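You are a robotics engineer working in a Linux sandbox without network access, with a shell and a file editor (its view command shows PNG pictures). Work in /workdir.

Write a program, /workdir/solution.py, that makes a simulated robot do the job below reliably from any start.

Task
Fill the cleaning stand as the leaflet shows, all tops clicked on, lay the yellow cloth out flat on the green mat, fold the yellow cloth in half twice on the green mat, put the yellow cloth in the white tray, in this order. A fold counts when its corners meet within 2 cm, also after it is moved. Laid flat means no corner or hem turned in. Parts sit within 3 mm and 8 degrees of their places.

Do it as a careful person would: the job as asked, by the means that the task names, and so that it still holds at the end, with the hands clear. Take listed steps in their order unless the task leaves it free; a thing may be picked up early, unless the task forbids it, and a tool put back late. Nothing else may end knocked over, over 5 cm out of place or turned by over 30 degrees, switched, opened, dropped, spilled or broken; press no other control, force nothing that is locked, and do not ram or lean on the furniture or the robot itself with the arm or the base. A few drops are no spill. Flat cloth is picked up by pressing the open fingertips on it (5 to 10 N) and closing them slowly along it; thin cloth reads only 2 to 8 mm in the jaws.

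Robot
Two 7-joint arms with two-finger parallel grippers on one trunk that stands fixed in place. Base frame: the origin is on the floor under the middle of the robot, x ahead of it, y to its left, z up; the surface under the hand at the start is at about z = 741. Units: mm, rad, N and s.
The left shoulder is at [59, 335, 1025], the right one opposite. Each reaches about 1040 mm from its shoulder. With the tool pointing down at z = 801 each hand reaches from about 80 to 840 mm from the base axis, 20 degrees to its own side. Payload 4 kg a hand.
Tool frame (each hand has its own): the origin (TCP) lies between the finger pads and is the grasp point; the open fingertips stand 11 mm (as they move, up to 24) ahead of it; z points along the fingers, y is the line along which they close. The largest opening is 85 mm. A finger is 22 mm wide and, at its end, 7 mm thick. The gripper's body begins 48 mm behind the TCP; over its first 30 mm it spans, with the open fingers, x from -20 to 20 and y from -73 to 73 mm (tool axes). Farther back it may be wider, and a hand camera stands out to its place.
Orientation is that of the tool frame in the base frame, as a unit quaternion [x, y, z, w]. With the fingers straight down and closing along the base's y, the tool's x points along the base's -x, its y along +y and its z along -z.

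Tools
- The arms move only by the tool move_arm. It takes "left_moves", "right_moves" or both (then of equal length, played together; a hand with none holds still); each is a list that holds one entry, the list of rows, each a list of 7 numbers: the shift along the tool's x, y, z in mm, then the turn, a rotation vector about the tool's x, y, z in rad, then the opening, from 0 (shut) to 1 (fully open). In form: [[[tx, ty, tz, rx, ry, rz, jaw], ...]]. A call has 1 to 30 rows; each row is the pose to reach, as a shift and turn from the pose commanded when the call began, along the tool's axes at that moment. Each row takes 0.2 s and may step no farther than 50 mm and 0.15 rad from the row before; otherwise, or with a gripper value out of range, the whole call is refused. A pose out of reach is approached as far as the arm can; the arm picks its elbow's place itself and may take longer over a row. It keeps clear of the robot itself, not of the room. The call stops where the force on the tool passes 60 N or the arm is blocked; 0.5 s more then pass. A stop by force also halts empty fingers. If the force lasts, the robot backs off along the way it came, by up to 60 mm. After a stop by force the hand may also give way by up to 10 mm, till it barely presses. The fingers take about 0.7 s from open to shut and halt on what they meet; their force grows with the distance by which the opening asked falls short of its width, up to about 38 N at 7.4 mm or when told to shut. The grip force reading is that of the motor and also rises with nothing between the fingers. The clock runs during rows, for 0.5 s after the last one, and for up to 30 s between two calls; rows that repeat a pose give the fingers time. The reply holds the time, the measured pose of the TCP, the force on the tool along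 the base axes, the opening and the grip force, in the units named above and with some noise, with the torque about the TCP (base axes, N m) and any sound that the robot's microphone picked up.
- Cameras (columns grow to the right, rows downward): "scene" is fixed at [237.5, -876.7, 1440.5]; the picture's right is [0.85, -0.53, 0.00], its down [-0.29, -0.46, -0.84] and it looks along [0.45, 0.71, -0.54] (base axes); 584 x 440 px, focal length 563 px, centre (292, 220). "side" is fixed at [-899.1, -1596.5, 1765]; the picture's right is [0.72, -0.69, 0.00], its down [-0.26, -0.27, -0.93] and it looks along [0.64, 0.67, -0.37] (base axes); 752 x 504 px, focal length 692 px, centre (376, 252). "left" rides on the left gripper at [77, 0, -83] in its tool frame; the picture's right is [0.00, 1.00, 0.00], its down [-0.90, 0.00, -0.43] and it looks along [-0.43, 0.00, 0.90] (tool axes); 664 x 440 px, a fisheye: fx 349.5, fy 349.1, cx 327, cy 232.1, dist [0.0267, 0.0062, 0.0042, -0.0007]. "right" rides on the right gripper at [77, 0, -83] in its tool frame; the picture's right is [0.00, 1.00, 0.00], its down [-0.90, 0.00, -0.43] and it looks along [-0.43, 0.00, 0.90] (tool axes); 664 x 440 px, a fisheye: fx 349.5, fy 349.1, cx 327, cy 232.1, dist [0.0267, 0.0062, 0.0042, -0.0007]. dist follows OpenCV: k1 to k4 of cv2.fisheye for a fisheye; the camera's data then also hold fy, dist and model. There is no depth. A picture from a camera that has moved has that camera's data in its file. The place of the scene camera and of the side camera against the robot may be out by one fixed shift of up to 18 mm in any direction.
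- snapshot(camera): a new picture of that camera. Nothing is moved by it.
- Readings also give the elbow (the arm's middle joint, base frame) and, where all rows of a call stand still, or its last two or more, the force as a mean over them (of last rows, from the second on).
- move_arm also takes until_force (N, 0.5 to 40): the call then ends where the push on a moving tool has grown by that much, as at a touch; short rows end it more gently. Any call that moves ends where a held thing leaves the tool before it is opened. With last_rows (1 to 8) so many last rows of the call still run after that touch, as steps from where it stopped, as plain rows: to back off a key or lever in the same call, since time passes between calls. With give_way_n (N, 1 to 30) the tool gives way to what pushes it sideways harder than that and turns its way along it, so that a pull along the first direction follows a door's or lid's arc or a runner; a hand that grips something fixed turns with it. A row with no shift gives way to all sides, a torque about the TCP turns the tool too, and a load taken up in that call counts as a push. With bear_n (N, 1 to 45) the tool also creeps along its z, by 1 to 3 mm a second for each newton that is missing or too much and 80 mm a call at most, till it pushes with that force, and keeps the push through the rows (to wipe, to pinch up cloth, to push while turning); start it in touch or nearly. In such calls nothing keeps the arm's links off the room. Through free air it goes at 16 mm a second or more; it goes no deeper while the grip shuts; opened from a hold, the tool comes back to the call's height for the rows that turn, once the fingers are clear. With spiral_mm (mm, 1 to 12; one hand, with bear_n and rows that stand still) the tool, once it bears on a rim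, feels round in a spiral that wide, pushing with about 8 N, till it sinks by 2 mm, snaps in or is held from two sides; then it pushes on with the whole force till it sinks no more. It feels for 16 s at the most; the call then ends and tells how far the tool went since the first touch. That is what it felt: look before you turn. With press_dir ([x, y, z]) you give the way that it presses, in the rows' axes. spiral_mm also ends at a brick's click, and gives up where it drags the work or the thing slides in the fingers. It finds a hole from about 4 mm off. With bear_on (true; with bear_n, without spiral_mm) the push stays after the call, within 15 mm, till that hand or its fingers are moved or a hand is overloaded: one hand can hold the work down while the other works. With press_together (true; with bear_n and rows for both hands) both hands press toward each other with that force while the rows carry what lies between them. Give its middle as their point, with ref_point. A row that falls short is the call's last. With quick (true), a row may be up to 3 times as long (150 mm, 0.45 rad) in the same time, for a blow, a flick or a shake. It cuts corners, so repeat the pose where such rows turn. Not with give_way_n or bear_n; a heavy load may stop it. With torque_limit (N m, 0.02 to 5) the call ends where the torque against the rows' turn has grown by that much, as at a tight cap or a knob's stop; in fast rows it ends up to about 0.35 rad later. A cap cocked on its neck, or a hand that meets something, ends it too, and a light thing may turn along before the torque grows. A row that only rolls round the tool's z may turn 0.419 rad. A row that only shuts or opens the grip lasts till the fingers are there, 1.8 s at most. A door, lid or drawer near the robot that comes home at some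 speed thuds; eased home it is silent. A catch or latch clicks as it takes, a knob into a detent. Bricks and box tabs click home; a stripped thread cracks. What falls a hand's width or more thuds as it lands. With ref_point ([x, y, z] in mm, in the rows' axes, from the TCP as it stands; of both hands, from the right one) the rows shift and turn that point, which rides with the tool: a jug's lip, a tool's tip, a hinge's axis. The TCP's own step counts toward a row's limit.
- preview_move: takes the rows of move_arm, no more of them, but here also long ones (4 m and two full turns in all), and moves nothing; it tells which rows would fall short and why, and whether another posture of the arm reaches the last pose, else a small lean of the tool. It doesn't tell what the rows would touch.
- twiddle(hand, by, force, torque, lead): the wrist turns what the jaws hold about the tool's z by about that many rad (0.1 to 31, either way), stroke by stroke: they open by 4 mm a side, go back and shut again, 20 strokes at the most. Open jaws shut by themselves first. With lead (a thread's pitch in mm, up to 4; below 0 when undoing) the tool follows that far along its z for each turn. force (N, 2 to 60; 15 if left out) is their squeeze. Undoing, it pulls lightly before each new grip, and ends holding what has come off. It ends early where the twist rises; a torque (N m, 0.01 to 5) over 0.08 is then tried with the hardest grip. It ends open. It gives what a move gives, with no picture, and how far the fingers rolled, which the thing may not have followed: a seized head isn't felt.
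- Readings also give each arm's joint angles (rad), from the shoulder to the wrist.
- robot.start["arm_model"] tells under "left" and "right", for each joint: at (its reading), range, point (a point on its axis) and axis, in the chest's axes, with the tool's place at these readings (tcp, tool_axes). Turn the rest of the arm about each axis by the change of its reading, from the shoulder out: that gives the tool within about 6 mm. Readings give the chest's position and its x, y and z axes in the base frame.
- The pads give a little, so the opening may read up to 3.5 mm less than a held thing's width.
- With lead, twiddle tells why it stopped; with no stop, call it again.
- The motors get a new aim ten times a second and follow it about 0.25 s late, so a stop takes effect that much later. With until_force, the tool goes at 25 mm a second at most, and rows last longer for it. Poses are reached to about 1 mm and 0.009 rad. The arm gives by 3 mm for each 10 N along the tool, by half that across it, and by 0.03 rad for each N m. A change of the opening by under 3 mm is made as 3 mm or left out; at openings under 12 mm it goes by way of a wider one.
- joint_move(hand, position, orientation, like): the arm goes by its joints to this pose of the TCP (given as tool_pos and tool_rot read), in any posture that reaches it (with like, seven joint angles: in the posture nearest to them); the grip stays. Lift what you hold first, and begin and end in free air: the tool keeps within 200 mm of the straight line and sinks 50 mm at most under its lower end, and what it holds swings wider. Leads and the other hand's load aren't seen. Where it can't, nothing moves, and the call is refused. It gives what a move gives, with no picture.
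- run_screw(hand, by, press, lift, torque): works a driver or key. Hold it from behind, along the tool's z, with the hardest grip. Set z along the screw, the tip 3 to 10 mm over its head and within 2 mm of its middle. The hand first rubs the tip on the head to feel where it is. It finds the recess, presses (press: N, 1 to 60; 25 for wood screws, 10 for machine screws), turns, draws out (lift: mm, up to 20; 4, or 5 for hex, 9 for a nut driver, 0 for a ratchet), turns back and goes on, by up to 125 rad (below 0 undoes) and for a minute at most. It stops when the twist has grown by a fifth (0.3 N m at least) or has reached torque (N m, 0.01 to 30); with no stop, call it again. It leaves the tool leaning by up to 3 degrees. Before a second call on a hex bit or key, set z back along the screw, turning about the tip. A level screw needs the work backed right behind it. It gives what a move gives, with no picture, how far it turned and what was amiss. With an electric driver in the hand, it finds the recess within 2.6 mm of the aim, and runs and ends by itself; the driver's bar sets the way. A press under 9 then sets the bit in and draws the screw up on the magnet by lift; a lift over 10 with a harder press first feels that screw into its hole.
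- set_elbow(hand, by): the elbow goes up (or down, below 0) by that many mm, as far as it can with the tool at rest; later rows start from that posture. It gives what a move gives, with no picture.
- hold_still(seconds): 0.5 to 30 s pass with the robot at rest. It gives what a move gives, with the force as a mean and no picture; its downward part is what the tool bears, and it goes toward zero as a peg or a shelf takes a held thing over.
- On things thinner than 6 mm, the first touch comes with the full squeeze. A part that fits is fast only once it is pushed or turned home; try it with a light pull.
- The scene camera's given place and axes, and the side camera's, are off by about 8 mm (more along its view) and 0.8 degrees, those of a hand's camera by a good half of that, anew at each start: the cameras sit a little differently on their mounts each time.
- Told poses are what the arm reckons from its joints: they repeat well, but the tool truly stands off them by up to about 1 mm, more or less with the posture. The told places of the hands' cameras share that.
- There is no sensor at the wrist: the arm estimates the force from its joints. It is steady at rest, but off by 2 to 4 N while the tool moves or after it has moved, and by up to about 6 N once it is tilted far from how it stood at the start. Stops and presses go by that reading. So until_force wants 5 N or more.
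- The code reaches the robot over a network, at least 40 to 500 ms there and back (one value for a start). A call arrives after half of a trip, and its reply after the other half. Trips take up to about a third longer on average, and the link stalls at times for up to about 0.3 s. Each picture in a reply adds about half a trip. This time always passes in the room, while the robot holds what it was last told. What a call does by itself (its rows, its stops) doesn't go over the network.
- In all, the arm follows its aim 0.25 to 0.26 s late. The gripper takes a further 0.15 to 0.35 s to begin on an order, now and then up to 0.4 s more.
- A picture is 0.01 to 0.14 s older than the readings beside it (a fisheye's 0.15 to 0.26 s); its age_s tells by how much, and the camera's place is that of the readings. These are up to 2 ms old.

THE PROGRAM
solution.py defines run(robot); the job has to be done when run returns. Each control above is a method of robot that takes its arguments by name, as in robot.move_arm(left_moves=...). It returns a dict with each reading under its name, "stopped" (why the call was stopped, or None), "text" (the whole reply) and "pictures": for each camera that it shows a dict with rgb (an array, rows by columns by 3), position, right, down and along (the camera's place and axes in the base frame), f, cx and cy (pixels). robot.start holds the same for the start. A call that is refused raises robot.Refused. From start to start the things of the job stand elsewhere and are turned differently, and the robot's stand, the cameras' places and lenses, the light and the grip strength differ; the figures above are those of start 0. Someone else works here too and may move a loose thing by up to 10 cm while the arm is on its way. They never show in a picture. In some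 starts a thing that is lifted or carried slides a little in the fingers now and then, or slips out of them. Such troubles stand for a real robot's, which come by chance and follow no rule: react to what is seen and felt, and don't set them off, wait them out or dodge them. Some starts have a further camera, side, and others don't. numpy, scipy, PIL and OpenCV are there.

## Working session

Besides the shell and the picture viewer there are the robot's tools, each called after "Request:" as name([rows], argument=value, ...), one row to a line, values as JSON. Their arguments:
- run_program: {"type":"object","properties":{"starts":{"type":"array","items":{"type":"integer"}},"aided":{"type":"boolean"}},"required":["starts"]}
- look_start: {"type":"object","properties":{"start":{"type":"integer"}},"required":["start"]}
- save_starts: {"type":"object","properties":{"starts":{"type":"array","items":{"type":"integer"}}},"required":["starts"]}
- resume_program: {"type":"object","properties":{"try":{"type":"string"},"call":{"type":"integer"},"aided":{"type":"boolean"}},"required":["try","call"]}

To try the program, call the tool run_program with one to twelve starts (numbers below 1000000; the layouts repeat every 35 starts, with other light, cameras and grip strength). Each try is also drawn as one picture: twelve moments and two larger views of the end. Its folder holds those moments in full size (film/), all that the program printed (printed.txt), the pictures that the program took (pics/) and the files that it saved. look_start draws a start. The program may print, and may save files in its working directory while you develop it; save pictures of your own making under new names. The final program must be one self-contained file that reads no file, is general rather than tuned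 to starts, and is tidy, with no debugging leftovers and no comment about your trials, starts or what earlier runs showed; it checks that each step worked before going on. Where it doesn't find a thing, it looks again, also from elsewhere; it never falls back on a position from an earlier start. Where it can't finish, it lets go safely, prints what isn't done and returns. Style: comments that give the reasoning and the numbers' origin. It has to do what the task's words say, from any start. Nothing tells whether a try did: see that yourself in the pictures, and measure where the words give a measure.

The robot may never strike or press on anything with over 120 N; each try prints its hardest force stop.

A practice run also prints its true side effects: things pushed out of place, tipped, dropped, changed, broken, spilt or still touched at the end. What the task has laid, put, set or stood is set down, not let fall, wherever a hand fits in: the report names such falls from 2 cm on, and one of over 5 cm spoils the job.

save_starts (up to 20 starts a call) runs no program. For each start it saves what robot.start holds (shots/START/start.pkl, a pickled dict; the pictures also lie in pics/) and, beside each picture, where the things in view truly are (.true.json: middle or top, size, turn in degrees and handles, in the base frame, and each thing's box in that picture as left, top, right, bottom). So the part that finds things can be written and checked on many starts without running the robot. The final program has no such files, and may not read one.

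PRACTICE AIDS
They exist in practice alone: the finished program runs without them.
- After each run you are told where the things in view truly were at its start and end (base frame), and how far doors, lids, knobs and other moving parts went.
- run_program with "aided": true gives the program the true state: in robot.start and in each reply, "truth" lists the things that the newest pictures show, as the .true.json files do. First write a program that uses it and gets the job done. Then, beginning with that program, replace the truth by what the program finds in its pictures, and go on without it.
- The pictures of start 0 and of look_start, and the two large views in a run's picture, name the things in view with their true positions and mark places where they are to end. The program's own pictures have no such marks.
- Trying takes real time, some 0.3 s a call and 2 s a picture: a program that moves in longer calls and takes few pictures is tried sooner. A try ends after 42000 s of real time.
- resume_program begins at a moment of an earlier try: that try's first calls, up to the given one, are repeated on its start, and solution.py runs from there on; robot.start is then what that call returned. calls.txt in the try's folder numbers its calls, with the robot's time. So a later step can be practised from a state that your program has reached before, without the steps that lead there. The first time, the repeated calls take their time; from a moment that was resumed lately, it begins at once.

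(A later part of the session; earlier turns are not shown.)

Request:
run_program(starts=[26,30,31,37,38,39,40,44,45,46,47,48], aided=true)

```text
start 26: the program ran to its end; ended at 1215 s after 538 calls; force stops 0; side effects: none; picture: runs/062_start26/film.png
truly, at the start (base frame, mm): screen spray bottle middle [505.0, 259.0, 778.0], turned 94.0 degrees; dust blower bulb middle [520.0, 334.0, 774.0], turned 147.0 degrees; glue remover bottle middle [628.0, 276.0, 768.0], turned -144.0 degrees; swab tube middle [507.0, 428.0, 771.0], turned -96.0 degrees; lens brush middle [654.0, 330.0, 768.0], turned -65.0 degrees; spray cap middle [620.0, 462.0, 747.0], turned 35.0 degrees; blower nozzle middle [632.0, 403.0, 742.0], turned -165.0 degrees; dropper cap middle [632.0, 201.0, 742.0], turned -151.0 degrees; swab cap middle [532.0, 198.0, 743.0], turned -86.0 degrees; yellow cloth middle [461.0, -351.0, 751.0], its own corners [[542.0, -326.0, 734.0], [521.0, -417.0, 734.0], [383.0, -384.0, 734.0], [391.0, -241.0, 734.0]], 32% lying open; green mat top [625.0, -33.0, 736.0], turned -96.0 degrees; tray top [813.0, -400.0, 738.0], turned -59.0 degrees; cleaning stand middle [728.0, 289.0, 749.0], turned -96.0 degrees
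truly, at the end (base frame, mm): screen spray bottle middle [736.0, 365.0, 786.0], turned 94.0 degrees; dust blower bulb middle [729.0, 311.0, 782.0], turned 146.0 degrees; glue remover bottle middle [725.0, 264.0, 776.0], turned -146.0 degrees; swab tube middle [721.0, 230.0, 779.0], turned -95.0 degrees; lens brush middle [719.0, 201.0, 776.0], turned -88.0 degrees; spray cap middle [736.0, 365.0, 821.0], turned 36.0 degrees; blower nozzle middle [729.0, 311.0, 836.0], turned -130.0 degrees; dropper cap middle [725.0, 264.0, 804.0], turned -129.0 degrees; swab cap middle [721.0, 230.0, 811.0], turned -85.0 degrees; yellow cloth middle [799.0, -390.0, 741.0], its own corners [[794.0, -299.0, 754.0], [792.0, -294.0, 756.0], [784.0, -298.0, 753.0], [782.0, -298.0, 752.0]], 27% lying open; green mat top [625.0, -33.0, 736.0], turned -96.0 degrees; tray top [813.0, -400.0, 738.0], turned -59.0 degrees; teal mailer left inner wall middle [500.0, -635.0, 735.0], turned to 0.0 degrees (shut 90.0, open 0.0); teal mailer left wall top middle [496.0, -672.0, 735.0], turned to 0.0 degrees (shut 90.0, open 0.0); teal mailer left front ear middle [393.0, -708.0, 735.0], turned to -0.0 degrees (shut 90.0, open 0.0); teal mailer left outer wall middle [493.0, -710.0, 735.0], turned to 0.0 degrees (shut 90.0, open 0.0)
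truly, parts that move: teal mailer left inner wall turns from 90 (shut) to 0 (open) degrees: 0 at the start, 0 to 0 on the way, 0 at the end; teal mailer left wall top turns from 90 (shut) to 0 (open) degrees: 0 at the start, 0 to 0 on the way, 0 at the end; teal mailer left front ear turns from 90 (shut) to 0 (open) degrees: -0 at the start, -0 to -0 on the way, -0 at the end; teal mailer left outer wall turns from 90 (shut) to 0 (open) degrees: 0 at the start, 0 to 0 on the way, 0 at the end; teal mailer left back ear turns from 90 (shut) to 0 (open) degrees: 0 at the start, 0 to 0 on the way, 0 at the end; teal mailer left lid wing turns from 90 (shut) to 0 (open) degrees: 0 at the start, 0 to 0 on the way, 0 at the end
real 1771 s; Done.

start 30: the program ran to its end; ended at 1663 s after 623 calls; force stops 0; side effects: none; picture: runs/062_start30/film.png
truly, at the start (base frame, mm): screen spray bottle middle [368.0, 294.0, 783.0], turned 98.0 degrees; dust blower bulb middle [471.0, 392.0, 780.0], turned -80.0 degrees; glue remover bottle middle [567.0, 281.0, 773.0], turned 156.0 degrees; swab tube middle [506.0, 281.0, 776.0], turned -24.0 degrees; lens brush middle [462.0, 289.0, 774.0], turned -61.0 degrees; spray cap middle [529.0, 404.0, 752.0], turned -82.0 degrees; blower nozzle middle [706.0, 435.0, 747.0], turned 137.0 degrees; dropper cap middle [482.0, 476.0, 748.0], turned -176.0 degrees; swab cap middle [349.0, 404.0, 748.0], turned -161.0 degrees; yellow cloth middle [533.0, -325.0, 757.0], its own corners [[613.0, -289.0, 740.0], [596.0, -372.0, 741.0], [455.0, -341.0, 740.0], [435.0, -233.0, 740.0]], 29% lying open; green mat top [569.0, 17.0, 741.0], turned -88.0 degrees; tray top [865.0, -278.0, 743.0], turned -65.0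 degrees; cleaning stand middle [627.0, 350.0, 754.0], turned -88.0 degrees; leaflet middle [871.0, 296.0, 872.0], turned -83.0 degrees
truly, at the end (base frame, mm): screen spray bottle middle [623.0, 425.0, 791.0], turned 99.0 degrees; dust blower bulb middle [626.0, 372.0, 788.0], turned -85.0 degrees; glue remover bottle middle [626.0, 324.0, 781.0], turned 76.0 degrees; swab tube middle [629.0, 289.0, 784.0], turned -59.0 degrees; lens brush middle [629.0, 259.0, 782.0], turned -61.0 degrees; spray cap middle [623.0, 425.0, 826.0], turned -94.0 degrees; blower nozzle middle [626.0, 372.0, 841.0], turned -101.0 degrees; dropper cap middle [626.0, 324.0, 810.0], turned -130.0 degrees; swab cap middle [629.0, 289.0, 816.0], turned -162.0 degrees; yellow cloth middle [859.0, -280.0, 747.0], its own corners [[772.0, -243.0, 750.0], [768.0, -240.0, 748.0], [768.0, -241.0, 746.0], [765.0, -243.0, 744.0]], 26% lying open; green mat top [569.0, 17.0, 741.0], turned -88.0 degrees; tray top [865.0, -278.0, 743.0], turned -65.0 degrees; teal mailer left inner wall middle [527.0, -596.0, 741.0], turned to 0.0 degrees (shut 90.0, open 0.0); teal mailer left wall top middle [529.0, -634.0, 741.0], turned to 0.0 degrees (shut 90.0, open 0.0); teal mailer left front ear middle [431.0, -683.0, 741.0], turned to -0.0 degrees (shut 90.0, open 0.0); teal mailer left outer wall middle [530.0, -672.0, 741.0], turned to 0.0 degrees (shut 90.0, open 0.0)
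truly, parts that move: teal mailer left inner wall turns from 90 (shut) to 0 (open) degrees: 0 at the start, 0 to 0 on the way, 0 at the end; teal mailer left wall top turns from 90 (shut) to 0 (open) degrees: 0 at the start, 0 to 0 on the way, 0 at the end; teal mailer left front ear turns from 90 (shut) to 0 (open) degrees: -0 at the start, -0 to -0 on the way, -0 at the end; teal mailer left outer wall turns from 90 (shut) to 0 (open) degrees: 0 at the start, 0 to 0 on the way, 0 at the end; teal mailer left back ear turns from 90 (shut) to 0 (open) degrees: 0 at the start, 0 to 0 on the way, 0 at the end; teal mailer left lid wing turns from 90 (shut) to 0 (open) degrees: 0 at the start, 0 to 0 on the way, 0 at the end
real 2424 s; Done.

start 31: the program ran to its end; ended at 1798 s after 747 calls; force stops 0; side effects: none; picture: runs/062_start31/film.png
truly, at the start (base frame, mm): screen spray bottle middle [633.0, 449.0, 774.0], turned 47.0 degrees; dust blower bulb middle [565.0, 268.0, 771.0], turned -134.0 degrees; glue remover bottle middle [540.0, 428.0, 764.0], turned -150.0 degrees; swab tube middle [496.0, 208.0, 767.0], turned -5.0 degrees; lens brush middle [422.0, 227.0, 765.0], turned -124.0 degrees; spray cap middle [473.0, 277.0, 743.0], turned 9.0 degrees; blower nozzle middle [559.0, 354.0, 738.0], turned -169.0 degrees; dropper cap middle [426.0, 284.0, 739.0], turned 167.0 degrees; swab cap middle [605.0, 183.0, 739.0], turned -158.0 degrees; yellow cloth middle [481.0, -410.0, 748.0], its own corners [[559.0, -376.0, 731.0], [530.0, -453.0, 731.0], [403.0, -446.0, 731.0], [385.0, -319.0, 731.0]], 30% lying open; green mat top [589.0, -32.0, 732.0], turned -91.0 degrees; tray top [753.0, -379.0, 734.0], turned -91.0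 degrees; cleaning stand middle [663.0, 298.0, 745.0], turned -91.0 degrees; white tray middle [753.0, -379.0, 743.0], turned -91.0 degrees
truly, at the end (base frame, mm): screen spray bottle middle [664.0, 374.0, 782.0], turned 47.0 degrees; dust blower bulb middle [663.0, 320.0, 779.0], turned -138.0 degrees; glue remover bottle middle [664.0, 272.0, 772.0], turned -150.0 degrees; swab tube middle [662.0, 237.0, 775.0], turned -4.0 degrees; lens brush middle [662.0, 207.0, 773.0], turned -124.0 degrees; spray cap middle [664.0, 374.0, 817.0], turned -38.0 degrees; blower nozzle middle [663.0, 320.0, 832.0], turned -135.0 degrees; dropper cap middle [664.0, 272.0, 801.0], turned 58.0 degrees; swab cap middle [662.0, 237.0, 807.0], turned -110.0 degrees; yellow cloth middle [573.0, 3.0, 735.0], its own corners [[412.0, -119.0, 742.0], [457.0, 160.0, 735.0], [660.0, 87.0, 733.0], [703.0, -154.0, 733.0]], 91% lying open; green mat top [589.0, -32.0, 732.0], turned -91.0 degrees; tray top [753.0, -379.0, 734.0], turned -91.0 degrees; teal mailer left inner wall middle [518.0, -643.0, 732.0], turned to 0.0 degrees (shut 90.0, open 0.0); teal mailer left wall top middle [517.0, -680.0, 732.0], turned to 0.0 degrees (shut 90.0, open 0.0); teal mailer left front ear middle [417.0, -725.0, 732.0], turned to -0.0 degrees (shut 90.0, open 0.0); teal mailer left outer wall middle [517.0, -718.0, 732.0], turned to 0.0 degrees (shut 90.0, open 0.0)
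truly, parts that move: teal mailer left inner wall turns from 90 (shut) to 0 (open) degrees: 0 at the start, 0 to 0 on the way, 0 at the end; teal mailer left wall top turns from 90 (shut) to 0 (open) degrees: 0 at the start, 0 to 0 on the way, 0 at the end; teal mailer left front ear turns from 90 (shut) to 0 (open) degrees: -0 at the start, -0 to -0 on the way, -0 at the end; teal mailer left outer wall turns from 90 (shut) to 0 (open) degrees: 0 at the start, 0 to 0 on the way, 0 at the end; teal mailer left back ear turns from 90 (shut) to 0 (open) degrees: 0 at the start, 0 to 0 on the way, 0 at the end
real 3846 s; Not done: spread, fold and put away the yellow cloth. Reason: dev time limit.

start 37: the program ran to its end; ended at 1337 s after 602 calls; force stops 0; side effects: none; picture: runs/062_start37/film.png
truly, at the start (base frame, mm): screen spray bottle middle [498.0, 389.0, 779.0], turned -56.0 degrees; dust blower bulb middle [583.0, 349.0, 775.0], turned -86.0 degrees; glue remover bottle middle [502.0, 451.0, 769.0], turned -27.0 degrees; swab tube middle [458.0, 500.0, 772.0], turned -160.0 degrees; lens brush middle [522.0, 280.0, 769.0], turned -80.0 degrees; spray cap middle [598.0, 441.0, 748.0], turned -77.0 degrees; blower nozzle middle [514.0, 523.0, 743.0], turned -177.0 degrees; dropper cap middle [473.0, 311.0, 743.0], turned 106.0 degrees; swab cap middle [575.0, 289.0, 744.0], turned 1.0 degrees; yellow cloth middle [616.0, -276.0, 753.0], its own corners [[705.0, -249.0, 736.0], [658.0, -325.0, 736.0], [533.0, -290.0, 736.0], [615.0, -180.0, 736.0]], 29% lying open; green mat top [650.0, 62.0, 737.0], turned -85.0 degrees; tray top [901.0, -247.0, 739.0], turned -55.0 degrees; cleaning stand middle [692.0, 397.0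, 750.0], turned -85.0 degrees
truly, at the end (base frame, mm): screen spray bottle middle [686.0, 471.0, 787.0], turned -58.0 degrees; dust blower bulb middle [691.0, 417.0, 783.0], turned -91.0 degrees; glue remover bottle middle [694.0, 369.0, 777.0], turned -29.0 degrees; swab tube middle [698.0, 335.0, 780.0], turned -162.0 degrees; lens brush middle [698.0, 305.0, 777.0], turned -81.0 degrees; spray cap middle [686.0, 471.0, 822.0], turned -124.0 degrees; blower nozzle middle [691.0, 417.0, 837.0], turned -97.0 degrees; dropper cap middle [694.0, 369.0, 805.0], turned -124.0 degrees; swab cap middle [698.0, 335.0, 812.0], turned 0.0 degrees; yellow cloth middle [901.0, -246.0, 745.0], its own corners [[815.0, -212.0, 740.0], [812.0, -205.0, 745.0], [812.0, -204.0, 743.0], [814.0, -210.0, 741.0]], 24% lying open; green mat top [650.0, 62.0, 737.0], turned -85.0 degrees; tray top [901.0, -247.0, 739.0], turned -55.0 degrees; teal mailer left front ear middle [546.0, -644.0, 736.0], turned to -0.0 degrees (shut 90.0, open 0.0); teal mailer left inner wall middle [638.0, -553.0, 736.0], turned to 0.0 degrees (shut 90.0, open 0.0); teal mailer left wall top middle [641.0, -590.0, 736.0], turned to 0.0 degrees (shut 90.0, open 0.0); teal mailer left outer wall middle [644.0, -628.0, 736.0], turned to 0.0 degrees (shut 90.0, open 0.0)
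truly, parts that move: teal mailer left front ear turns from 90 (shut) to 0 (open) degrees: -0 at the start, -0 to -0 on the way, -0 at the end; teal mailer left inner wall turns from 90 (shut) to 0 (open) degrees: 0 at the start, 0 to 0 on the way, 0 at the end; teal mailer left wall top turns from 90 (shut) to 0 (open) degrees: 0 at the start, 0 to 0 on the way, 0 at the end; teal mailer left outer wall turns from 90 (shut) to 0 (open) degrees: 0 at the start, 0 to 0 on the way, 0 at the end; teal mailer left back ear turns from 90 (shut) to 0 (open) degrees: 0 at the start, 0 to 0 on the way, 0 at the end; teal mailer left lid wing turns from 90 (shut) to 0 (open) degrees: 0 at the start, 0 to 0 on the way, 0 at the end
real 2136 s; Done.

start 38: the program ran to its end; ended at 1130 s after 522 calls; force stops 0; side effects: none; picture: runs/062_start38/film.png
truly, at the start (base frame, mm): screen spray bottle middle [626.0, 523.0, 783.0], turned -57.0 degrees; dust blower bulb middle [513.0, 400.0, 779.0], turned -139.0 degrees; glue remover bottle middle [613.0, 465.0, 773.0], turned -98.0 degrees; swab tube middle [442.0, 405.0, 776.0], turned -31.0 degrees; lens brush middle [594.0, 351.0, 773.0], turned -121.0 degrees; spray cap middle [433.0, 309.0, 752.0], turned 65.0 degrees; blower nozzle middle [508.0, 323.0, 747.0], turned 141.0 degrees; dropper cap middle [546.0, 504.0, 747.0], turned -163.0 degrees; swab cap middle [587.0, 278.0, 748.0], turned 51.0 degrees; yellow cloth middle [577.0, -286.0, 757.0], its own corners [[658.0, -273.0, 740.0], [633.0, -355.0, 745.0], [512.0, -277.0, 740.0], [597.0, -187.0, 740.0]], 26% lying open; green mat top [669.0, 61.0, 741.0], turned -85.0 degrees; tray top [875.0, -299.0, 743.0], turned -96.0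 degrees; cleaning stand middle [708.0, 397.0, 754.0], turned -85.0 degrees
truly, at the end (base frame, mm): screen spray bottle middle [699.0, 472.0, 791.0], turned -57.0 degrees; dust blower bulb middle [704.0, 419.0, 787.0], turned -158.0 degrees; glue remover bottle middle [708.0, 372.0, 781.0], turned -134.0 degrees; swab tube middle [711.0, 336.0, 784.0], turned -31.0 degrees; lens brush middle [714.0, 306.0, 781.0], turned -121.0 degrees; spray cap middle [699.0, 472.0, 826.0], turned 64.0 degrees; blower nozzle middle [704.0, 419.0, 841.0], turned 79.0 degrees; dropper cap middle [708.0, 372.0, 809.0], turned -95.0 degrees; swab cap middle [711.0, 336.0, 816.0], turned 51.0 degrees; yellow cloth middle [857.0, -295.0, 746.0], its own corners [[792.0, -221.0, 745.0], [788.0, -226.0, 746.0], [789.0, -227.0, 748.0], [787.0, -222.0, 744.0]], 26% lying open; green mat top [669.0, 61.0, 741.0], turned -85.0 degrees; tray top [875.0, -299.0, 743.0], turned -96.0 degrees; teal mailer left front ear middle [573.0, -646.0, 740.0], turned to -0.0 degrees (shut 90.0, open 0.0); teal mailer left inner wall middle [664.0, -554.0, 740.0], turned to 0.0 degrees (shut 90.0, open 0.0); teal mailer left wall top middle [668.0, -591.0, 740.0], turned to 0.0 degrees (shut 90.0, open 0.0); teal mailer left outer wall middle [671.0, -628.0, 740.0], turned to 0.0 degrees (shut 90.0, open 0.0)
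truly, parts that move: teal mailer left front ear turns from 90 (shut) to 0 (open) degrees: -0 at the start, -0 to -0 on the way, -0 at the end; teal mailer left inner wall turns from 90 (shut) to 0 (open) degrees: 0 at the start, 0 to 0 on the way, 0 at the end; teal mailer left wall top turns from 90 (shut) to 0 (open) degrees: 0 at the start, 0 to 0 on the way, 0 at the end; teal mailer left outer wall turns from 90 (shut) to 0 (open) degrees: 0 at the start, 0 to 0 on the way, 0 at the end; teal mailer left back ear turns from 90 (shut) to 0 (open) degrees: 0 at the start, 0 to 0 on the way, 0 at the end; teal mailer left lid wing turns from 90 (shut) to 0 (open) degrees: 0 at the start, 0 to 0 on the way, 0 at the end
real 1728 s; Done.

start 39: the program ran to its end; ended at 1783 s after 712 calls; force stops 0; side effects: none; picture: runs/062_start39/film.png
truly, at the start (base frame, mm): screen spray bottle middle [458.0, 427.0, 794.0], turned 82.0 degrees; dust blower bulb middle [495.0, 318.0, 790.0], turned 137.0 degrees; glue remover bottle middle [517.0, 385.0, 784.0], turned 27.0 degrees; swab tube middle [443.0, 259.0, 787.0], turned 94.0 degrees; lens brush middle [584.0, 211.0, 784.0], turned -99.0 degrees; spray cap middle [583.0, 376.0, 763.0], turned -162.0 degrees; blower nozzle middle [507.0, 234.0, 758.0], turned 53.0 degrees; dropper cap middle [630.0, 402.0, 758.0], turned 145.0 degrees; swab cap middle [560.0, 165.0, 759.0], turned 57.0 degrees; yellow cloth middle [495.0, -432.0, 770.0], its own corners [[565.0, -382.0, 751.0], [564.0, -467.0, 751.0], [445.0, -502.0, 751.0], [514.0, -378.0, 763.0]], 22% lying open; green mat top [579.0, -69.0, 752.0], turned -95.0 degrees; tray top [791.0, -409.0, 754.0], turned -75.0 degrees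; cleaning stand middle [676.0, 254.0, 765.0], turned -95.0 degrees
truly, at the end (base frame, mm): dust blower bulb middle [677.0, 276.0, 798.0], turned 139.0 degrees; glue remover bottle middle [673.0, 229.0, 792.0], turned 27.0 degrees; swab tube middle [671.0, 194.0, 795.0], turned 94.0 degrees; lens brush middle [668.0, 164.0, 792.0], turned -99.0 degrees; spray cap middle [682.0, 329.0, 837.0], turned -164.0 degrees; blower nozzle middle [677.0, 276.0, 852.0], turned 61.0 degrees; dropper cap middle [673.0, 229.0, 820.0], turned -105.0 degrees; swab cap middle [671.0, 194.0, 827.0], turned 57.0 degrees; yellow cloth middle [535.0, -94.0, 757.0], its own corners [[607.0, -37.0, 760.0], [612.0, -27.0, 755.0], [607.0, -28.0, 755.0], [603.0, -26.0, 753.0]], 25% lying open; green mat top [579.0, -69.0, 752.0], turned -95.0 degrees; tray top [791.0, -409.0, 754.0], turned -75.0 degrees; teal mailer left inner wall middle [465.0, -673.0, 751.0], turned to 0.0 degrees (shut 90.0, open 0.0); teal mailer left wall top middle [462.0, -710.0, 751.0], turned to 0.0 degrees (shut 90.0, open 0.0); teal mailer left front ear middle [359.0, -748.0, 751.0], turned to -0.0 degrees (shut 90.0, open 0.0); teal mailer left outer wall middle [459.0, -748.0, 751.0], turned to 0.0 degrees (shut 90.0, open 0.0); teal mailer left back ear middle [558.0, -764.0, 751.0], turned to 0.0 degrees (shut 90.0, open 0.0)
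truly, parts that move: teal mailer left inner wall turns from 90 (shut) to 0 (open) degrees: 0 at the start, 0 to 0 on the way, 0 at the end; teal mailer left wall top turns from 90 (shut) to 0 (open) degrees: 0 at the start, 0 to 0 on the way, 0 at the end; teal mailer left front ear turns from 90 (shut) to 0 (open) degrees: -0 at the start, -0 to -0 on the way, -0 at the end; teal mailer left outer wall turns from 90 (shut) to 0 (open) degrees: 0 at the start, 0 to 0 on the way, 0 at the end; teal mailer left back ear turns from 90 (shut) to 0 (open) degrees: 0 at the start, 0 to 0 on the way, 0 at the end
real 3373 s; Not done: spread, fold and put away the yellow cloth. Reason: dev time limit.

start 40: the program ran to its end; ended at 1218 s after 575 calls; force stops 0; side effects: none; picture: runs/062_start40/film.png
truly, at the start (base frame, mm): screen spray bottle middle [444.0, 449.0, 781.0], turned -26.0 degrees; dust blower bulb middle [575.0, 371.0, 777.0], turned 55.0 degrees; glue remover bottle middle [695.0, 441.0, 771.0], turned -28.0 degrees; swab tube middle [455.0, 305.0, 774.0], turned 66.0 degrees; lens brush middle [550.0, 216.0, 771.0], turned -84.0 degrees; spray cap middle [440.0, 361.0, 750.0], turned -4.0 degrees; blower nozzle middle [602.0, 214.0, 745.0], turned -72.0 degrees; dropper cap middle [545.0, 260.0, 746.0], turned -137.0 degrees; swab cap middle [519.0, 311.0, 746.0], turned 98.0 degrees; yellow cloth middle [579.0, -385.0, 756.0], its own corners [[658.0, -386.0, 741.0], [599.0, -453.0, 739.0], [518.0, -378.0, 738.0], [534.0, -272.0, 738.0]], 24% lying open; green mat top [651.0, -45.0, 739.0], turned -91.0 degrees; tray top [811.0, -400.0, 741.0], turned -74.0 degrees; cleaning stand middle [724.0, 284.0,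 752.0], turned -91.0 degrees; white tray middle [811.0, -400.0, 749.0], turned -74.0 degrees
truly, at the end (base frame, mm): screen spray bottle middle [724.0, 359.0, 789.0], turned -29.0 degrees; dust blower bulb middle [725.0, 306.0, 785.0], turned 57.0 degrees; glue remover bottle middle [723.0, 258.0, 779.0], turned -29.0 degrees; swab tube middle [723.0, 223.0, 782.0], turned 68.0 degrees; lens brush middle [723.0, 193.0, 779.0], turned -84.0 degrees; spray cap middle [724.0, 359.0, 824.0], turned -4.0 degrees; blower nozzle middle [725.0, 306.0, 839.0], turned 68.0 degrees; dropper cap middle [723.0, 258.0, 808.0], turned 63.0 degrees; swab cap middle [723.0, 223.0, 814.0], turned 101.0 degrees; yellow cloth middle [794.0, -405.0, 744.0], its own corners [[710.0, -363.0, 747.0], [705.0, -359.0, 746.0], [705.0, -363.0, 744.0], [702.0, -364.0, 742.0]], 27% lying open; green mat top [651.0, -45.0, 739.0], turned -91.0 degrees; tray top [811.0, -400.0, 741.0], turned -74.0 degrees; teal mailer left inner wall middle [580.0, -656.0, 738.0], turned to 0.0 degrees (shut 90.0, open 0.0); teal mailer left front ear middle [480.0, -738.0, 738.0], turned to -0.0 degrees (shut 90.0, open 0.0); teal mailer left wall top middle [580.0, -693.0, 738.0], turned to 0.0 degrees (shut 90.0, open 0.0); teal mailer left outer wall middle [580.0, -731.0, 738.0], turned to 0.0 degrees (shut 90.0, open 0.0)
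truly, parts that move: teal mailer left inner wall turns from 90 (shut) to 0 (open) degrees: 0 at the start, 0 to 0 on the way, 0 at the end; teal mailer left front ear turns from 90 (shut) to 0 (open) degrees: -0 at the start, -0 to -0 on the way, -0 at the end; teal mailer left wall top turns from 90 (shut) to 0 (open) degrees: 0 at the start, 0 to 0 on the way, 0 at the end; teal mailer left outer wall turns from 90 (shut) to 0 (open) degrees: 0 at the start, 0 to 0 on the way, 0 at the end; teal mailer left back ear turns from 90 (shut) to 0 (open) degrees: 0 at the start, 0 to 0 on the way, 0 at the end; teal mailer left lid wing turns from 90 (shut) to 0 (open) degrees: 0 at the start, 0 to 0 on the way, 0 at the end
real 2022 s; Done.

start 44: the program ran to its end; ended at 1929 s after 855 calls; force stops 0; side effects: none; picture: runs/062_start44/film.png
truly, at the start (base frame, mm): screen spray bottle middle [533.0, 370.0, 785.0], turned 117.0 degrees; dust blower bulb middle [562.0, 461.0, 782.0], turned 165.0 degrees; glue remover bottle middle [540.0, 229.0, 775.0], turned 165.0 degrees; swab tube middle [591.0, 222.0, 778.0], turned -89.0 degrees; lens brush middle [476.0, 279.0, 776.0], turned -113.0 degrees; spray cap middle [591.0, 352.0, 754.0], turned -99.0 degrees; blower nozzle middle [464.0, 436.0, 749.0], turned -171.0 degrees; dropper cap middle [566.0, 522.0, 750.0], turned -71.0 degrees; swab cap middle [548.0, 280.0, 750.0], turned -37.0 degrees; yellow cloth middle [530.0, -365.0, 760.0], its own corners [[615.0, -366.0, 748.0], [562.0, -432.0, 742.0], [451.0, -357.0, 742.0], [530.0, -256.0, 744.0]], 29% lying open; green mat top [620.0, 6.0, 743.0], turned -89.0 degrees; tray top [860.0, -318.0, 745.0], turned -85.0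 degrees; cleaning stand middle [683.0, 337.0, 756.0], turned -89.0 degrees
truly, at the end (base frame, mm): screen spray bottle middle [681.0, 413.0, 793.0], turned 119.0 degrees; dust blower bulb middle [683.0, 360.0, 790.0], turned 162.0 degrees; glue remover bottle middle [684.0, 311.0, 783.0], turned 128.0 degrees; swab tube middle [685.0, 277.0, 786.0], turned -109.0 degrees; lens brush middle [684.0, 247.0, 784.0], turned -114.0 degrees; spray cap middle [681.0, 413.0, 828.0], turned -65.0 degrees; blower nozzle middle [683.0, 360.0, 843.0], turned -133.0 degrees; dropper cap middle [684.0, 311.0, 812.0], turned -127.0 degrees; swab cap middle [685.0, 277.0, 818.0], turned -39.0 degrees; yellow cloth middle [551.0, -110.0, 762.0], its own corners [[501.0, -124.0, 744.0], [559.0, -154.0, 773.0], [633.0, -185.0, 747.0], [557.0, -141.0, 801.0]], 21% lying open; green mat top [620.0, 6.0, 743.0], turned -89.0 degrees; tray top [860.0, -318.0, 745.0], turned -85.0 degrees; teal mailer left inner wall middle [568.0, -607.0, 743.0], turned to 0.0 degrees (shut 90.0, open 0.0); teal mailer left front ear middle [470.0, -693.0, 743.0], turned to -0.0 degrees (shut 90.0, open 0.0); teal mailer left wall top middle [569.0, -645.0, 743.0], turned to 0.0 degrees (shut 90.0, open 0.0); teal mailer left outer wall middle [570.0, -682.0, 743.0], turned to 0.0 degrees (shut 90.0, open 0.0)
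truly, parts that move: teal mailer left inner wall turns from 90 (shut) to 0 (open) degrees: 0 at the start, 0 to 0 on the way, 0 at the end; teal mailer left front ear turns from 90 (shut) to 0 (open) degrees: -0 at the start, -0 to -0 on the way, -0 at the end; teal mailer left wall top turns from 90 (shut) to 0 (open) degrees: 0 at the start, 0 to 0 on the way, 0 at the end; teal mailer left outer wall turns from 90 (shut) to 0 (open) degrees: 0 at the start, 0 to 0 on the way, 0 at the end; teal mailer left back ear turns from 90 (shut) to 0 (open) degrees: 0 at the start, 0 to 0 on the way, 0 at the end
real 3807 s; Not done: spread, fold and put away the yellow cloth. Reason: dev time limit.

start 45: the program ran to its end; ended at 1448 s after 641 calls; force stops 0; side effects: none; picture: runs/062_start45/film.png
truly, at the start (base frame, mm): screen spray bottle middle [511.0, 361.0, 781.0], turned 135.0 degrees; dust blower bulb middle [583.0, 409.0, 777.0], turned -88.0 degrees; glue remover bottle middle [489.0, 486.0, 770.0], turned 162.0 degrees; swab tube middle [544.0, 481.0, 773.0], turned 134.0 degrees; lens brush middle [514.0, 305.0, 771.0], turned -55.0 degrees; spray cap middle [397.0, 448.0, 749.0], turned -100.0 degrees; blower nozzle middle [437.0, 238.0, 744.0], turned -7.0 degrees; dropper cap middle [592.0, 330.0, 745.0], turned -55.0 degrees; swab cap middle [528.0, 243.0, 745.0], turned 121.0 degrees; yellow cloth middle [512.0, -416.0, 756.0], its own corners [[579.0, -343.0, 737.0], [606.0, -436.0, 737.0], [458.0, -468.0, 737.0], [502.0, -327.0, 737.0]], 25% lying open; green mat top [598.0, -8.0, 738.0], turned -90.0 degrees; tray top [843.0, -336.0, 740.0], turned -80.0 degrees; cleaning stand middle [671.0, 321.0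, 751.0], turned -90.0 degrees
truly, at the end (base frame, mm): screen spray bottle middle [672.0, 397.0, 788.0], turned 134.0 degrees; dust blower bulb middle [672.0, 343.0, 785.0], turned -108.0 degrees; glue remover bottle middle [671.0, 295.0, 778.0], turned 127.0 degrees; swab tube middle [670.0, 260.0, 781.0], turned 134.0 degrees; lens brush middle [670.0, 230.0, 779.0], turned -56.0 degrees; spray cap middle [672.0, 397.0, 824.0], turned -101.0 degrees; blower nozzle middle [672.0, 343.0, 839.0], turned 66.0 degrees; dropper cap middle [671.0, 295.0, 807.0], turned 76.0 degrees; swab cap middle [670.0, 260.0, 814.0], turned 120.0 degrees; yellow cloth middle [834.0, -337.0, 745.0], its own corners [[756.0, -280.0, 741.0], [755.0, -276.0, 749.0], [757.0, -269.0, 743.0], [757.0, -282.0, 743.0]], 26% lying open; green mat top [598.0, -8.0, 738.0], turned -90.0 degrees; tray top [843.0, -336.0, 740.0], turned -80.0 degrees; teal mailer left inner wall middle [529.0, -619.0, 738.0], turned to 0.0 degrees (shut 90.0, open 0.0); teal mailer left wall top middle [529.0, -657.0, 738.0], turned to 0.0 degrees (shut 90.0, open 0.0); teal mailer left front ear middle [429.0, -702.0, 738.0], turned to -0.0 degrees (shut 90.0, open 0.0); teal mailer left outer wall middle [529.0, -695.0, 738.0], turned to 0.0 degrees (shut 90.0, open 0.0)
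truly, parts that move: teal mailer left inner wall turns from 90 (shut) to 0 (open) degrees: 0 at the start, 0 to 0 on the way, 0 at the end; teal mailer left wall top turns from 90 (shut) to 0 (open) degrees: 0 at the start, 0 to 0 on the way, 0 at the end; teal mailer left front ear turns from 90 (shut) to 0 (open) degrees: -0 at the start, -0 to -0 on the way, -0 at the end; teal mailer left outer wall turns from 90 (shut) to 0 (open) degrees: 0 at the start, 0 to 0 on the way, 0 at the end; teal mailer left back ear turns from 90 (shut) to 0 (open) degrees: 0 at the start, 0 to 0 on the way, 0 at the end; teal mailer left lid wing turns from 90 (shut) to 0 (open) degrees: 0 at the start, 0 to 0 on the way, 0 at the end
real 2403 s; Done.

start 46: the program ran to its end; ended at 1591 s after 607 calls; force stops 0; side effects: none; picture: runs/062_start46/film.png
truly, at the start (base frame, mm): screen spray bottle middle [676.0, 348.0, 778.0], turned 81.0 degrees; dust blower bulb middle [633.0, 281.0, 774.0], turned 43.0 degrees; glue remover bottle middle [487.0, 325.0, 768.0], turned -66.0 degrees; swab tube middle [559.0, 496.0, 771.0], turned 140.0 degrees; lens brush middle [614.0, 386.0, 768.0], turned -85.0 degrees; spray cap middle [537.0, 417.0, 747.0], turned 176.0 degrees; blower nozzle middle [659.0, 427.0, 742.0], turned 159.0 degrees; dropper cap middle [546.0, 351.0, 742.0], turned 2.0 degrees; swab cap middle [458.0, 388.0, 743.0], turned -153.0 degrees; yellow cloth middle [546.0, -329.0, 756.0], its own corners [[619.0, -282.0, 741.0], [623.0, -362.0, 741.0], [500.0, -387.0, 735.0], [509.0, -237.0, 747.0]], 24% lying open; green mat top [655.0, 37.0, 736.0], turned -95.0 degrees; tray top [860.0, -315.0, 738.0], turned -62.0 degrees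; cleaning stand middle [756.0, 359.0, 749.0], turned -95.0 degrees
truly, at the end (base frame, mm): screen spray bottle middle [763.0, 434.0, 786.0], turned 82.0 degrees; dust blower bulb middle [758.0, 380.0, 782.0], turned 45.0 degrees; glue remover bottle middle [754.0, 333.0, 776.0], turned -65.0 degrees; swab tube middle [749.0, 298.0, 779.0], turned 141.0 degrees; lens brush middle [746.0, 269.0, 776.0], turned -85.0 degrees; spray cap middle [763.0, 434.0, 821.0], turned 177.0 degrees; blower nozzle middle [758.0, 380.0, 837.0], turned -90.0 degrees; dropper cap middle [754.0, 333.0, 804.0], turned -117.0 degrees; swab cap middle [749.0, 298.0, 811.0], turned -153.0 degrees; yellow cloth middle [853.0, -328.0, 744.0], its own corners [[764.0, -288.0, 739.0], [764.0, -287.0, 741.0], [764.0, -288.0, 743.0], [764.0, -292.0, 745.0]], 24% lying open; green mat top [655.0, 37.0, 736.0], turned -95.0 degrees; tray top [860.0, -315.0, 738.0], turned -62.0 degrees; teal mailer left inner wall middle [533.0, -566.0, 735.0], turned to 0.0 degrees (shut 90.0, open 0.0); teal mailer left front ear middle [426.0, -639.0, 735.0], turned to -0.0 degrees (shut 90.0, open 0.0); teal mailer left wall top middle [529.0, -603.0, 735.0], turned to 0.0 degrees (shut 90.0, open 0.0); teal mailer left outer wall middle [526.0, -641.0, 735.0], turned to 0.0 degrees (shut 90.0, open 0.0)
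truly, parts that move: teal mailer left inner wall turns from 90 (shut) to 0 (open) degrees: 0 at the start, 0 to 0 on the way, 0 at the end; teal mailer left front ear turns from 90 (shut) to 0 (open) degrees: -0 at the start, -0 to -0 on the way, -0 at the end; teal mailer left wall top turns from 90 (shut) to 0 (open) degrees: 0 at the start, 0 to 0 on the way, 0 at the end; teal mailer left outer wall turns from 90 (shut) to 0 (open) degrees: 0 at the start, 0 to 0 on the way, 0 at the end; teal mailer left back ear turns from 90 (shut) to 0 (open) degrees: 0 at the start, 0 to 0 on the way, 0 at the end; teal mailer left lid wing turns from 90 (shut) to 0 (open) degrees: 0 at the start, 0 to 0 on the way, 0 at the end
real 2576 s; Done.

start 47: the program ran to its end; ended at 1349 s after 622 calls; force stops 0; side effects: none; picture: runs/062_start47/film.png
truly, at the start (base frame, mm): screen spray bottle middle [586.0, 414.0, 780.0], turned 96.0 degrees; dust blower bulb middle [614.0, 477.0, 776.0], turned 0.0 degrees; glue remover bottle middle [599.0, 313.0, 770.0], turned 58.0 degrees; swab tube middle [519.0, 390.0, 773.0], turned -94.0 degrees; lens brush middle [454.0, 269.0, 770.0], turned -102.0 degrees; spray cap middle [607.0, 230.0, 749.0], turned -116.0 degrees; blower nozzle middle [515.0, 310.0, 744.0], turned -163.0 degrees; dropper cap middle [484.0, 228.0, 745.0], turned -71.0 degrees; swab cap middle [473.0, 374.0, 745.0], turned 146.0 degrees; yellow cloth middle [557.0, -347.0, 753.0], its own corners [[640.0, -328.0, 737.0], [601.0, -403.0, 738.0], [479.0, -362.0, 737.0], [492.0, -232.0, 737.0]], 32% lying open; green mat top [638.0, 7.0, 738.0], turned -91.0 degrees; tray top [838.0, -325.0, 740.0], turned -59.0 degrees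; cleaning stand middle [714.0, 335.0, 751.0], turned -91.0 degrees; white tray middle [838.0, -325.0, 748.0], turned -59.0 degrees
truly, at the end (base frame, mm): screen spray bottle middle [716.0, 412.0, 788.0], turned 110.0 degrees; dust blower bulb middle [714.0, 358.0, 784.0], turned -5.0 degrees; glue remover bottle middle [715.0, 311.0, 778.0], turned 56.0 degrees; swab tube middle [714.0, 276.0, 781.0], turned -96.0 degrees; lens brush middle [712.0, 246.0, 778.0], turned -102.0 degrees; spray cap middle [716.0, 412.0, 823.0], turned -115.0 degrees; blower nozzle middle [715.0, 358.0, 839.0], turned -105.0 degrees; dropper cap middle [715.0, 311.0, 807.0], turned -101.0 degrees; swab cap middle [714.0, 276.0, 813.0], turned 146.0 degrees; yellow cloth middle [820.0, -348.0, 744.0], its own corners [[730.0, -338.0, 763.0], [727.0, -337.0, 764.0], [729.0, -342.0, 761.0], [728.0, -344.0, 761.0]], 26% lying open; green mat top [638.0, 7.0, 738.0], turned -91.0 degrees; tray top [838.0, -325.0, 740.0], turned -59.0 degrees; teal mailer left inner wall middle [562.0, -604.0, 737.0], turned to 0.0 degrees (shut 90.0, open 0.0); teal mailer left front ear middle [461.0, -685.0, 737.0], turned to -0.0 degrees (shut 90.0, open 0.0); teal mailer left wall top middle [562.0, -641.0, 737.0], turned to 0.0 degrees (shut 90.0, open 0.0); teal mailer left outer wall middle [561.0, -679.0, 737.0], turned to 0.0 degrees (shut 90.0, open 0.0)
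truly, parts that move: teal mailer left inner wall turns from 90 (shut) to 0 (open) degrees: 0 at the start, 0 to 0 on the way, 0 at the end; teal mailer left front ear turns from 90 (shut) to 0 (open) degrees: -0 at the start, -0 to -0 on the way, -0 at the end; teal mailer left wall top turns from 90 (shut) to 0 (open) degrees: 0 at the start, 0 to 0 on the way, 0 at the end; teal mailer left outer wall turns from 90 (shut) to 0 (open) degrees: 0 at the start, 0 to 0 on the way, 0 at the end; teal mailer left back ear turns from 90 (shut) to 0 (open) degrees: 0 at the start, 0 to 0 on the way, 0 at the end; teal mailer left lid wing turns from 90 (shut) to 0 (open) degrees: 0 at the start, 0 to 0 on the way, 0 at the end
real 2156 s; Done.

start 48: the program ran to its end; ended at 1769 s after 805 calls; force stops 0; side effects: none; picture: runs/062_start48/film.png
truly, at the start (base frame, mm): screen spray bottle middle [474.0, 407.0, 783.0], turned 150.0 degrees; dust blower bulb middle [590.0, 211.0, 780.0], turned 110.0 degrees; glue remover bottle middle [396.0, 182.0, 773.0], turned 99.0 degrees; swab tube middle [601.0, 341.0, 776.0], turned 43.0 degrees; lens brush middle [487.0, 179.0, 774.0], turned -73.0 degrees; spray cap middle [550.0, 368.0, 752.0], turned -66.0 degrees; blower nozzle middle [580.0, 292.0, 747.0], turned 172.0 degrees; dropper cap middle [478.0, 355.0, 748.0], turned 90.0 degrees; swab cap middle [526.0, 249.0, 748.0], turned -167.0 degrees; yellow cloth middle [480.0, -476.0, 758.0], its own corners [[549.0, -405.0, 744.0], [542.0, -496.0, 740.0], [417.0, -535.0, 740.0], [434.0, -398.0, 746.0]], 26% lying open; green mat top [608.0, -64.0, 741.0], turned -93.0 degrees; tray top [855.0, -383.0, 743.0], turned -59.0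 degrees; cleaning stand middle [692.0, 262.0, 754.0], turned -93.0 degrees
truly, at the end (base frame, mm): screen spray bottle middle [696.0, 338.0, 791.0], turned 151.0 degrees; dust blower bulb middle [693.0, 284.0, 788.0], turned 106.0 degrees; glue remover bottle middle [692.0, 237.0, 781.0], turned 97.0 degrees; swab tube middle [690.0, 202.0, 784.0], turned 42.0 degrees; lens brush middle [688.0, 172.0, 782.0], turned -74.0 degrees; spray cap middle [696.0, 338.0, 826.0], turned -81.0 degrees; blower nozzle middle [693.0, 284.0, 841.0], turned -9.0 degrees; dropper cap middle [692.0, 237.0, 810.0], turned 48.0 degrees; swab cap middle [690.0, 202.0, 816.0], turned -168.0 degrees; yellow cloth middle [846.0, -385.0, 748.0], its own corners [[754.0, -347.0, 747.0], [759.0, -349.0, 754.0], [753.0, -353.0, 744.0], [755.0, -354.0, 746.0]], 25% lying open; green mat top [608.0, -64.0, 741.0], turned -93.0 degrees; tray top [855.0, -383.0, 743.0], turned -59.0 degrees; teal mailer left inner wall middle [517.0, -673.0, 741.0], turned to 0.0 degrees (shut 90.0, open 0.0); teal mailer left wall top middle [515.0, -710.0, 741.0], turned to 0.0 degrees (shut 90.0, open 0.0); teal mailer left front ear middle [413.0, -751.0, 741.0], turned to -0.0 degrees (shut 90.0, open 0.0); teal mailer left outer wall middle [513.0, -748.0, 741.0], turned to 0.0 degrees (shut 90.0, open 0.0)
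truly, parts that move: teal mailer left inner wall turns from 90 (shut) to 0 (open) degrees: 0 at the start, 0 to 0 on the way, 0 at the end; teal mailer left wall top turns from 90 (shut) to 0 (open) degrees: 0 at the start, 0 to 0 on the way, 0 at the end; teal mailer left front ear turns from 90 (shut) to 0 (open) degrees: -0 at the start, -0 to -0 on the way, -0 at the end; teal mailer left outer wall turns from 90 (shut) to 0 (open) degrees: 0 at the start, 0 to 0 on the way, 0 at the end; teal mailer left back ear turns from 90 (shut) to 0 (open) degrees: 0 at the start, 0 to 0 on the way, 0 at the end; teal mailer left lid wing turns from 90 (shut) to 0 (open) degrees: 0 at the start, 0 to 0 on the way, 0 at the end
real 2704 s; Done.
```

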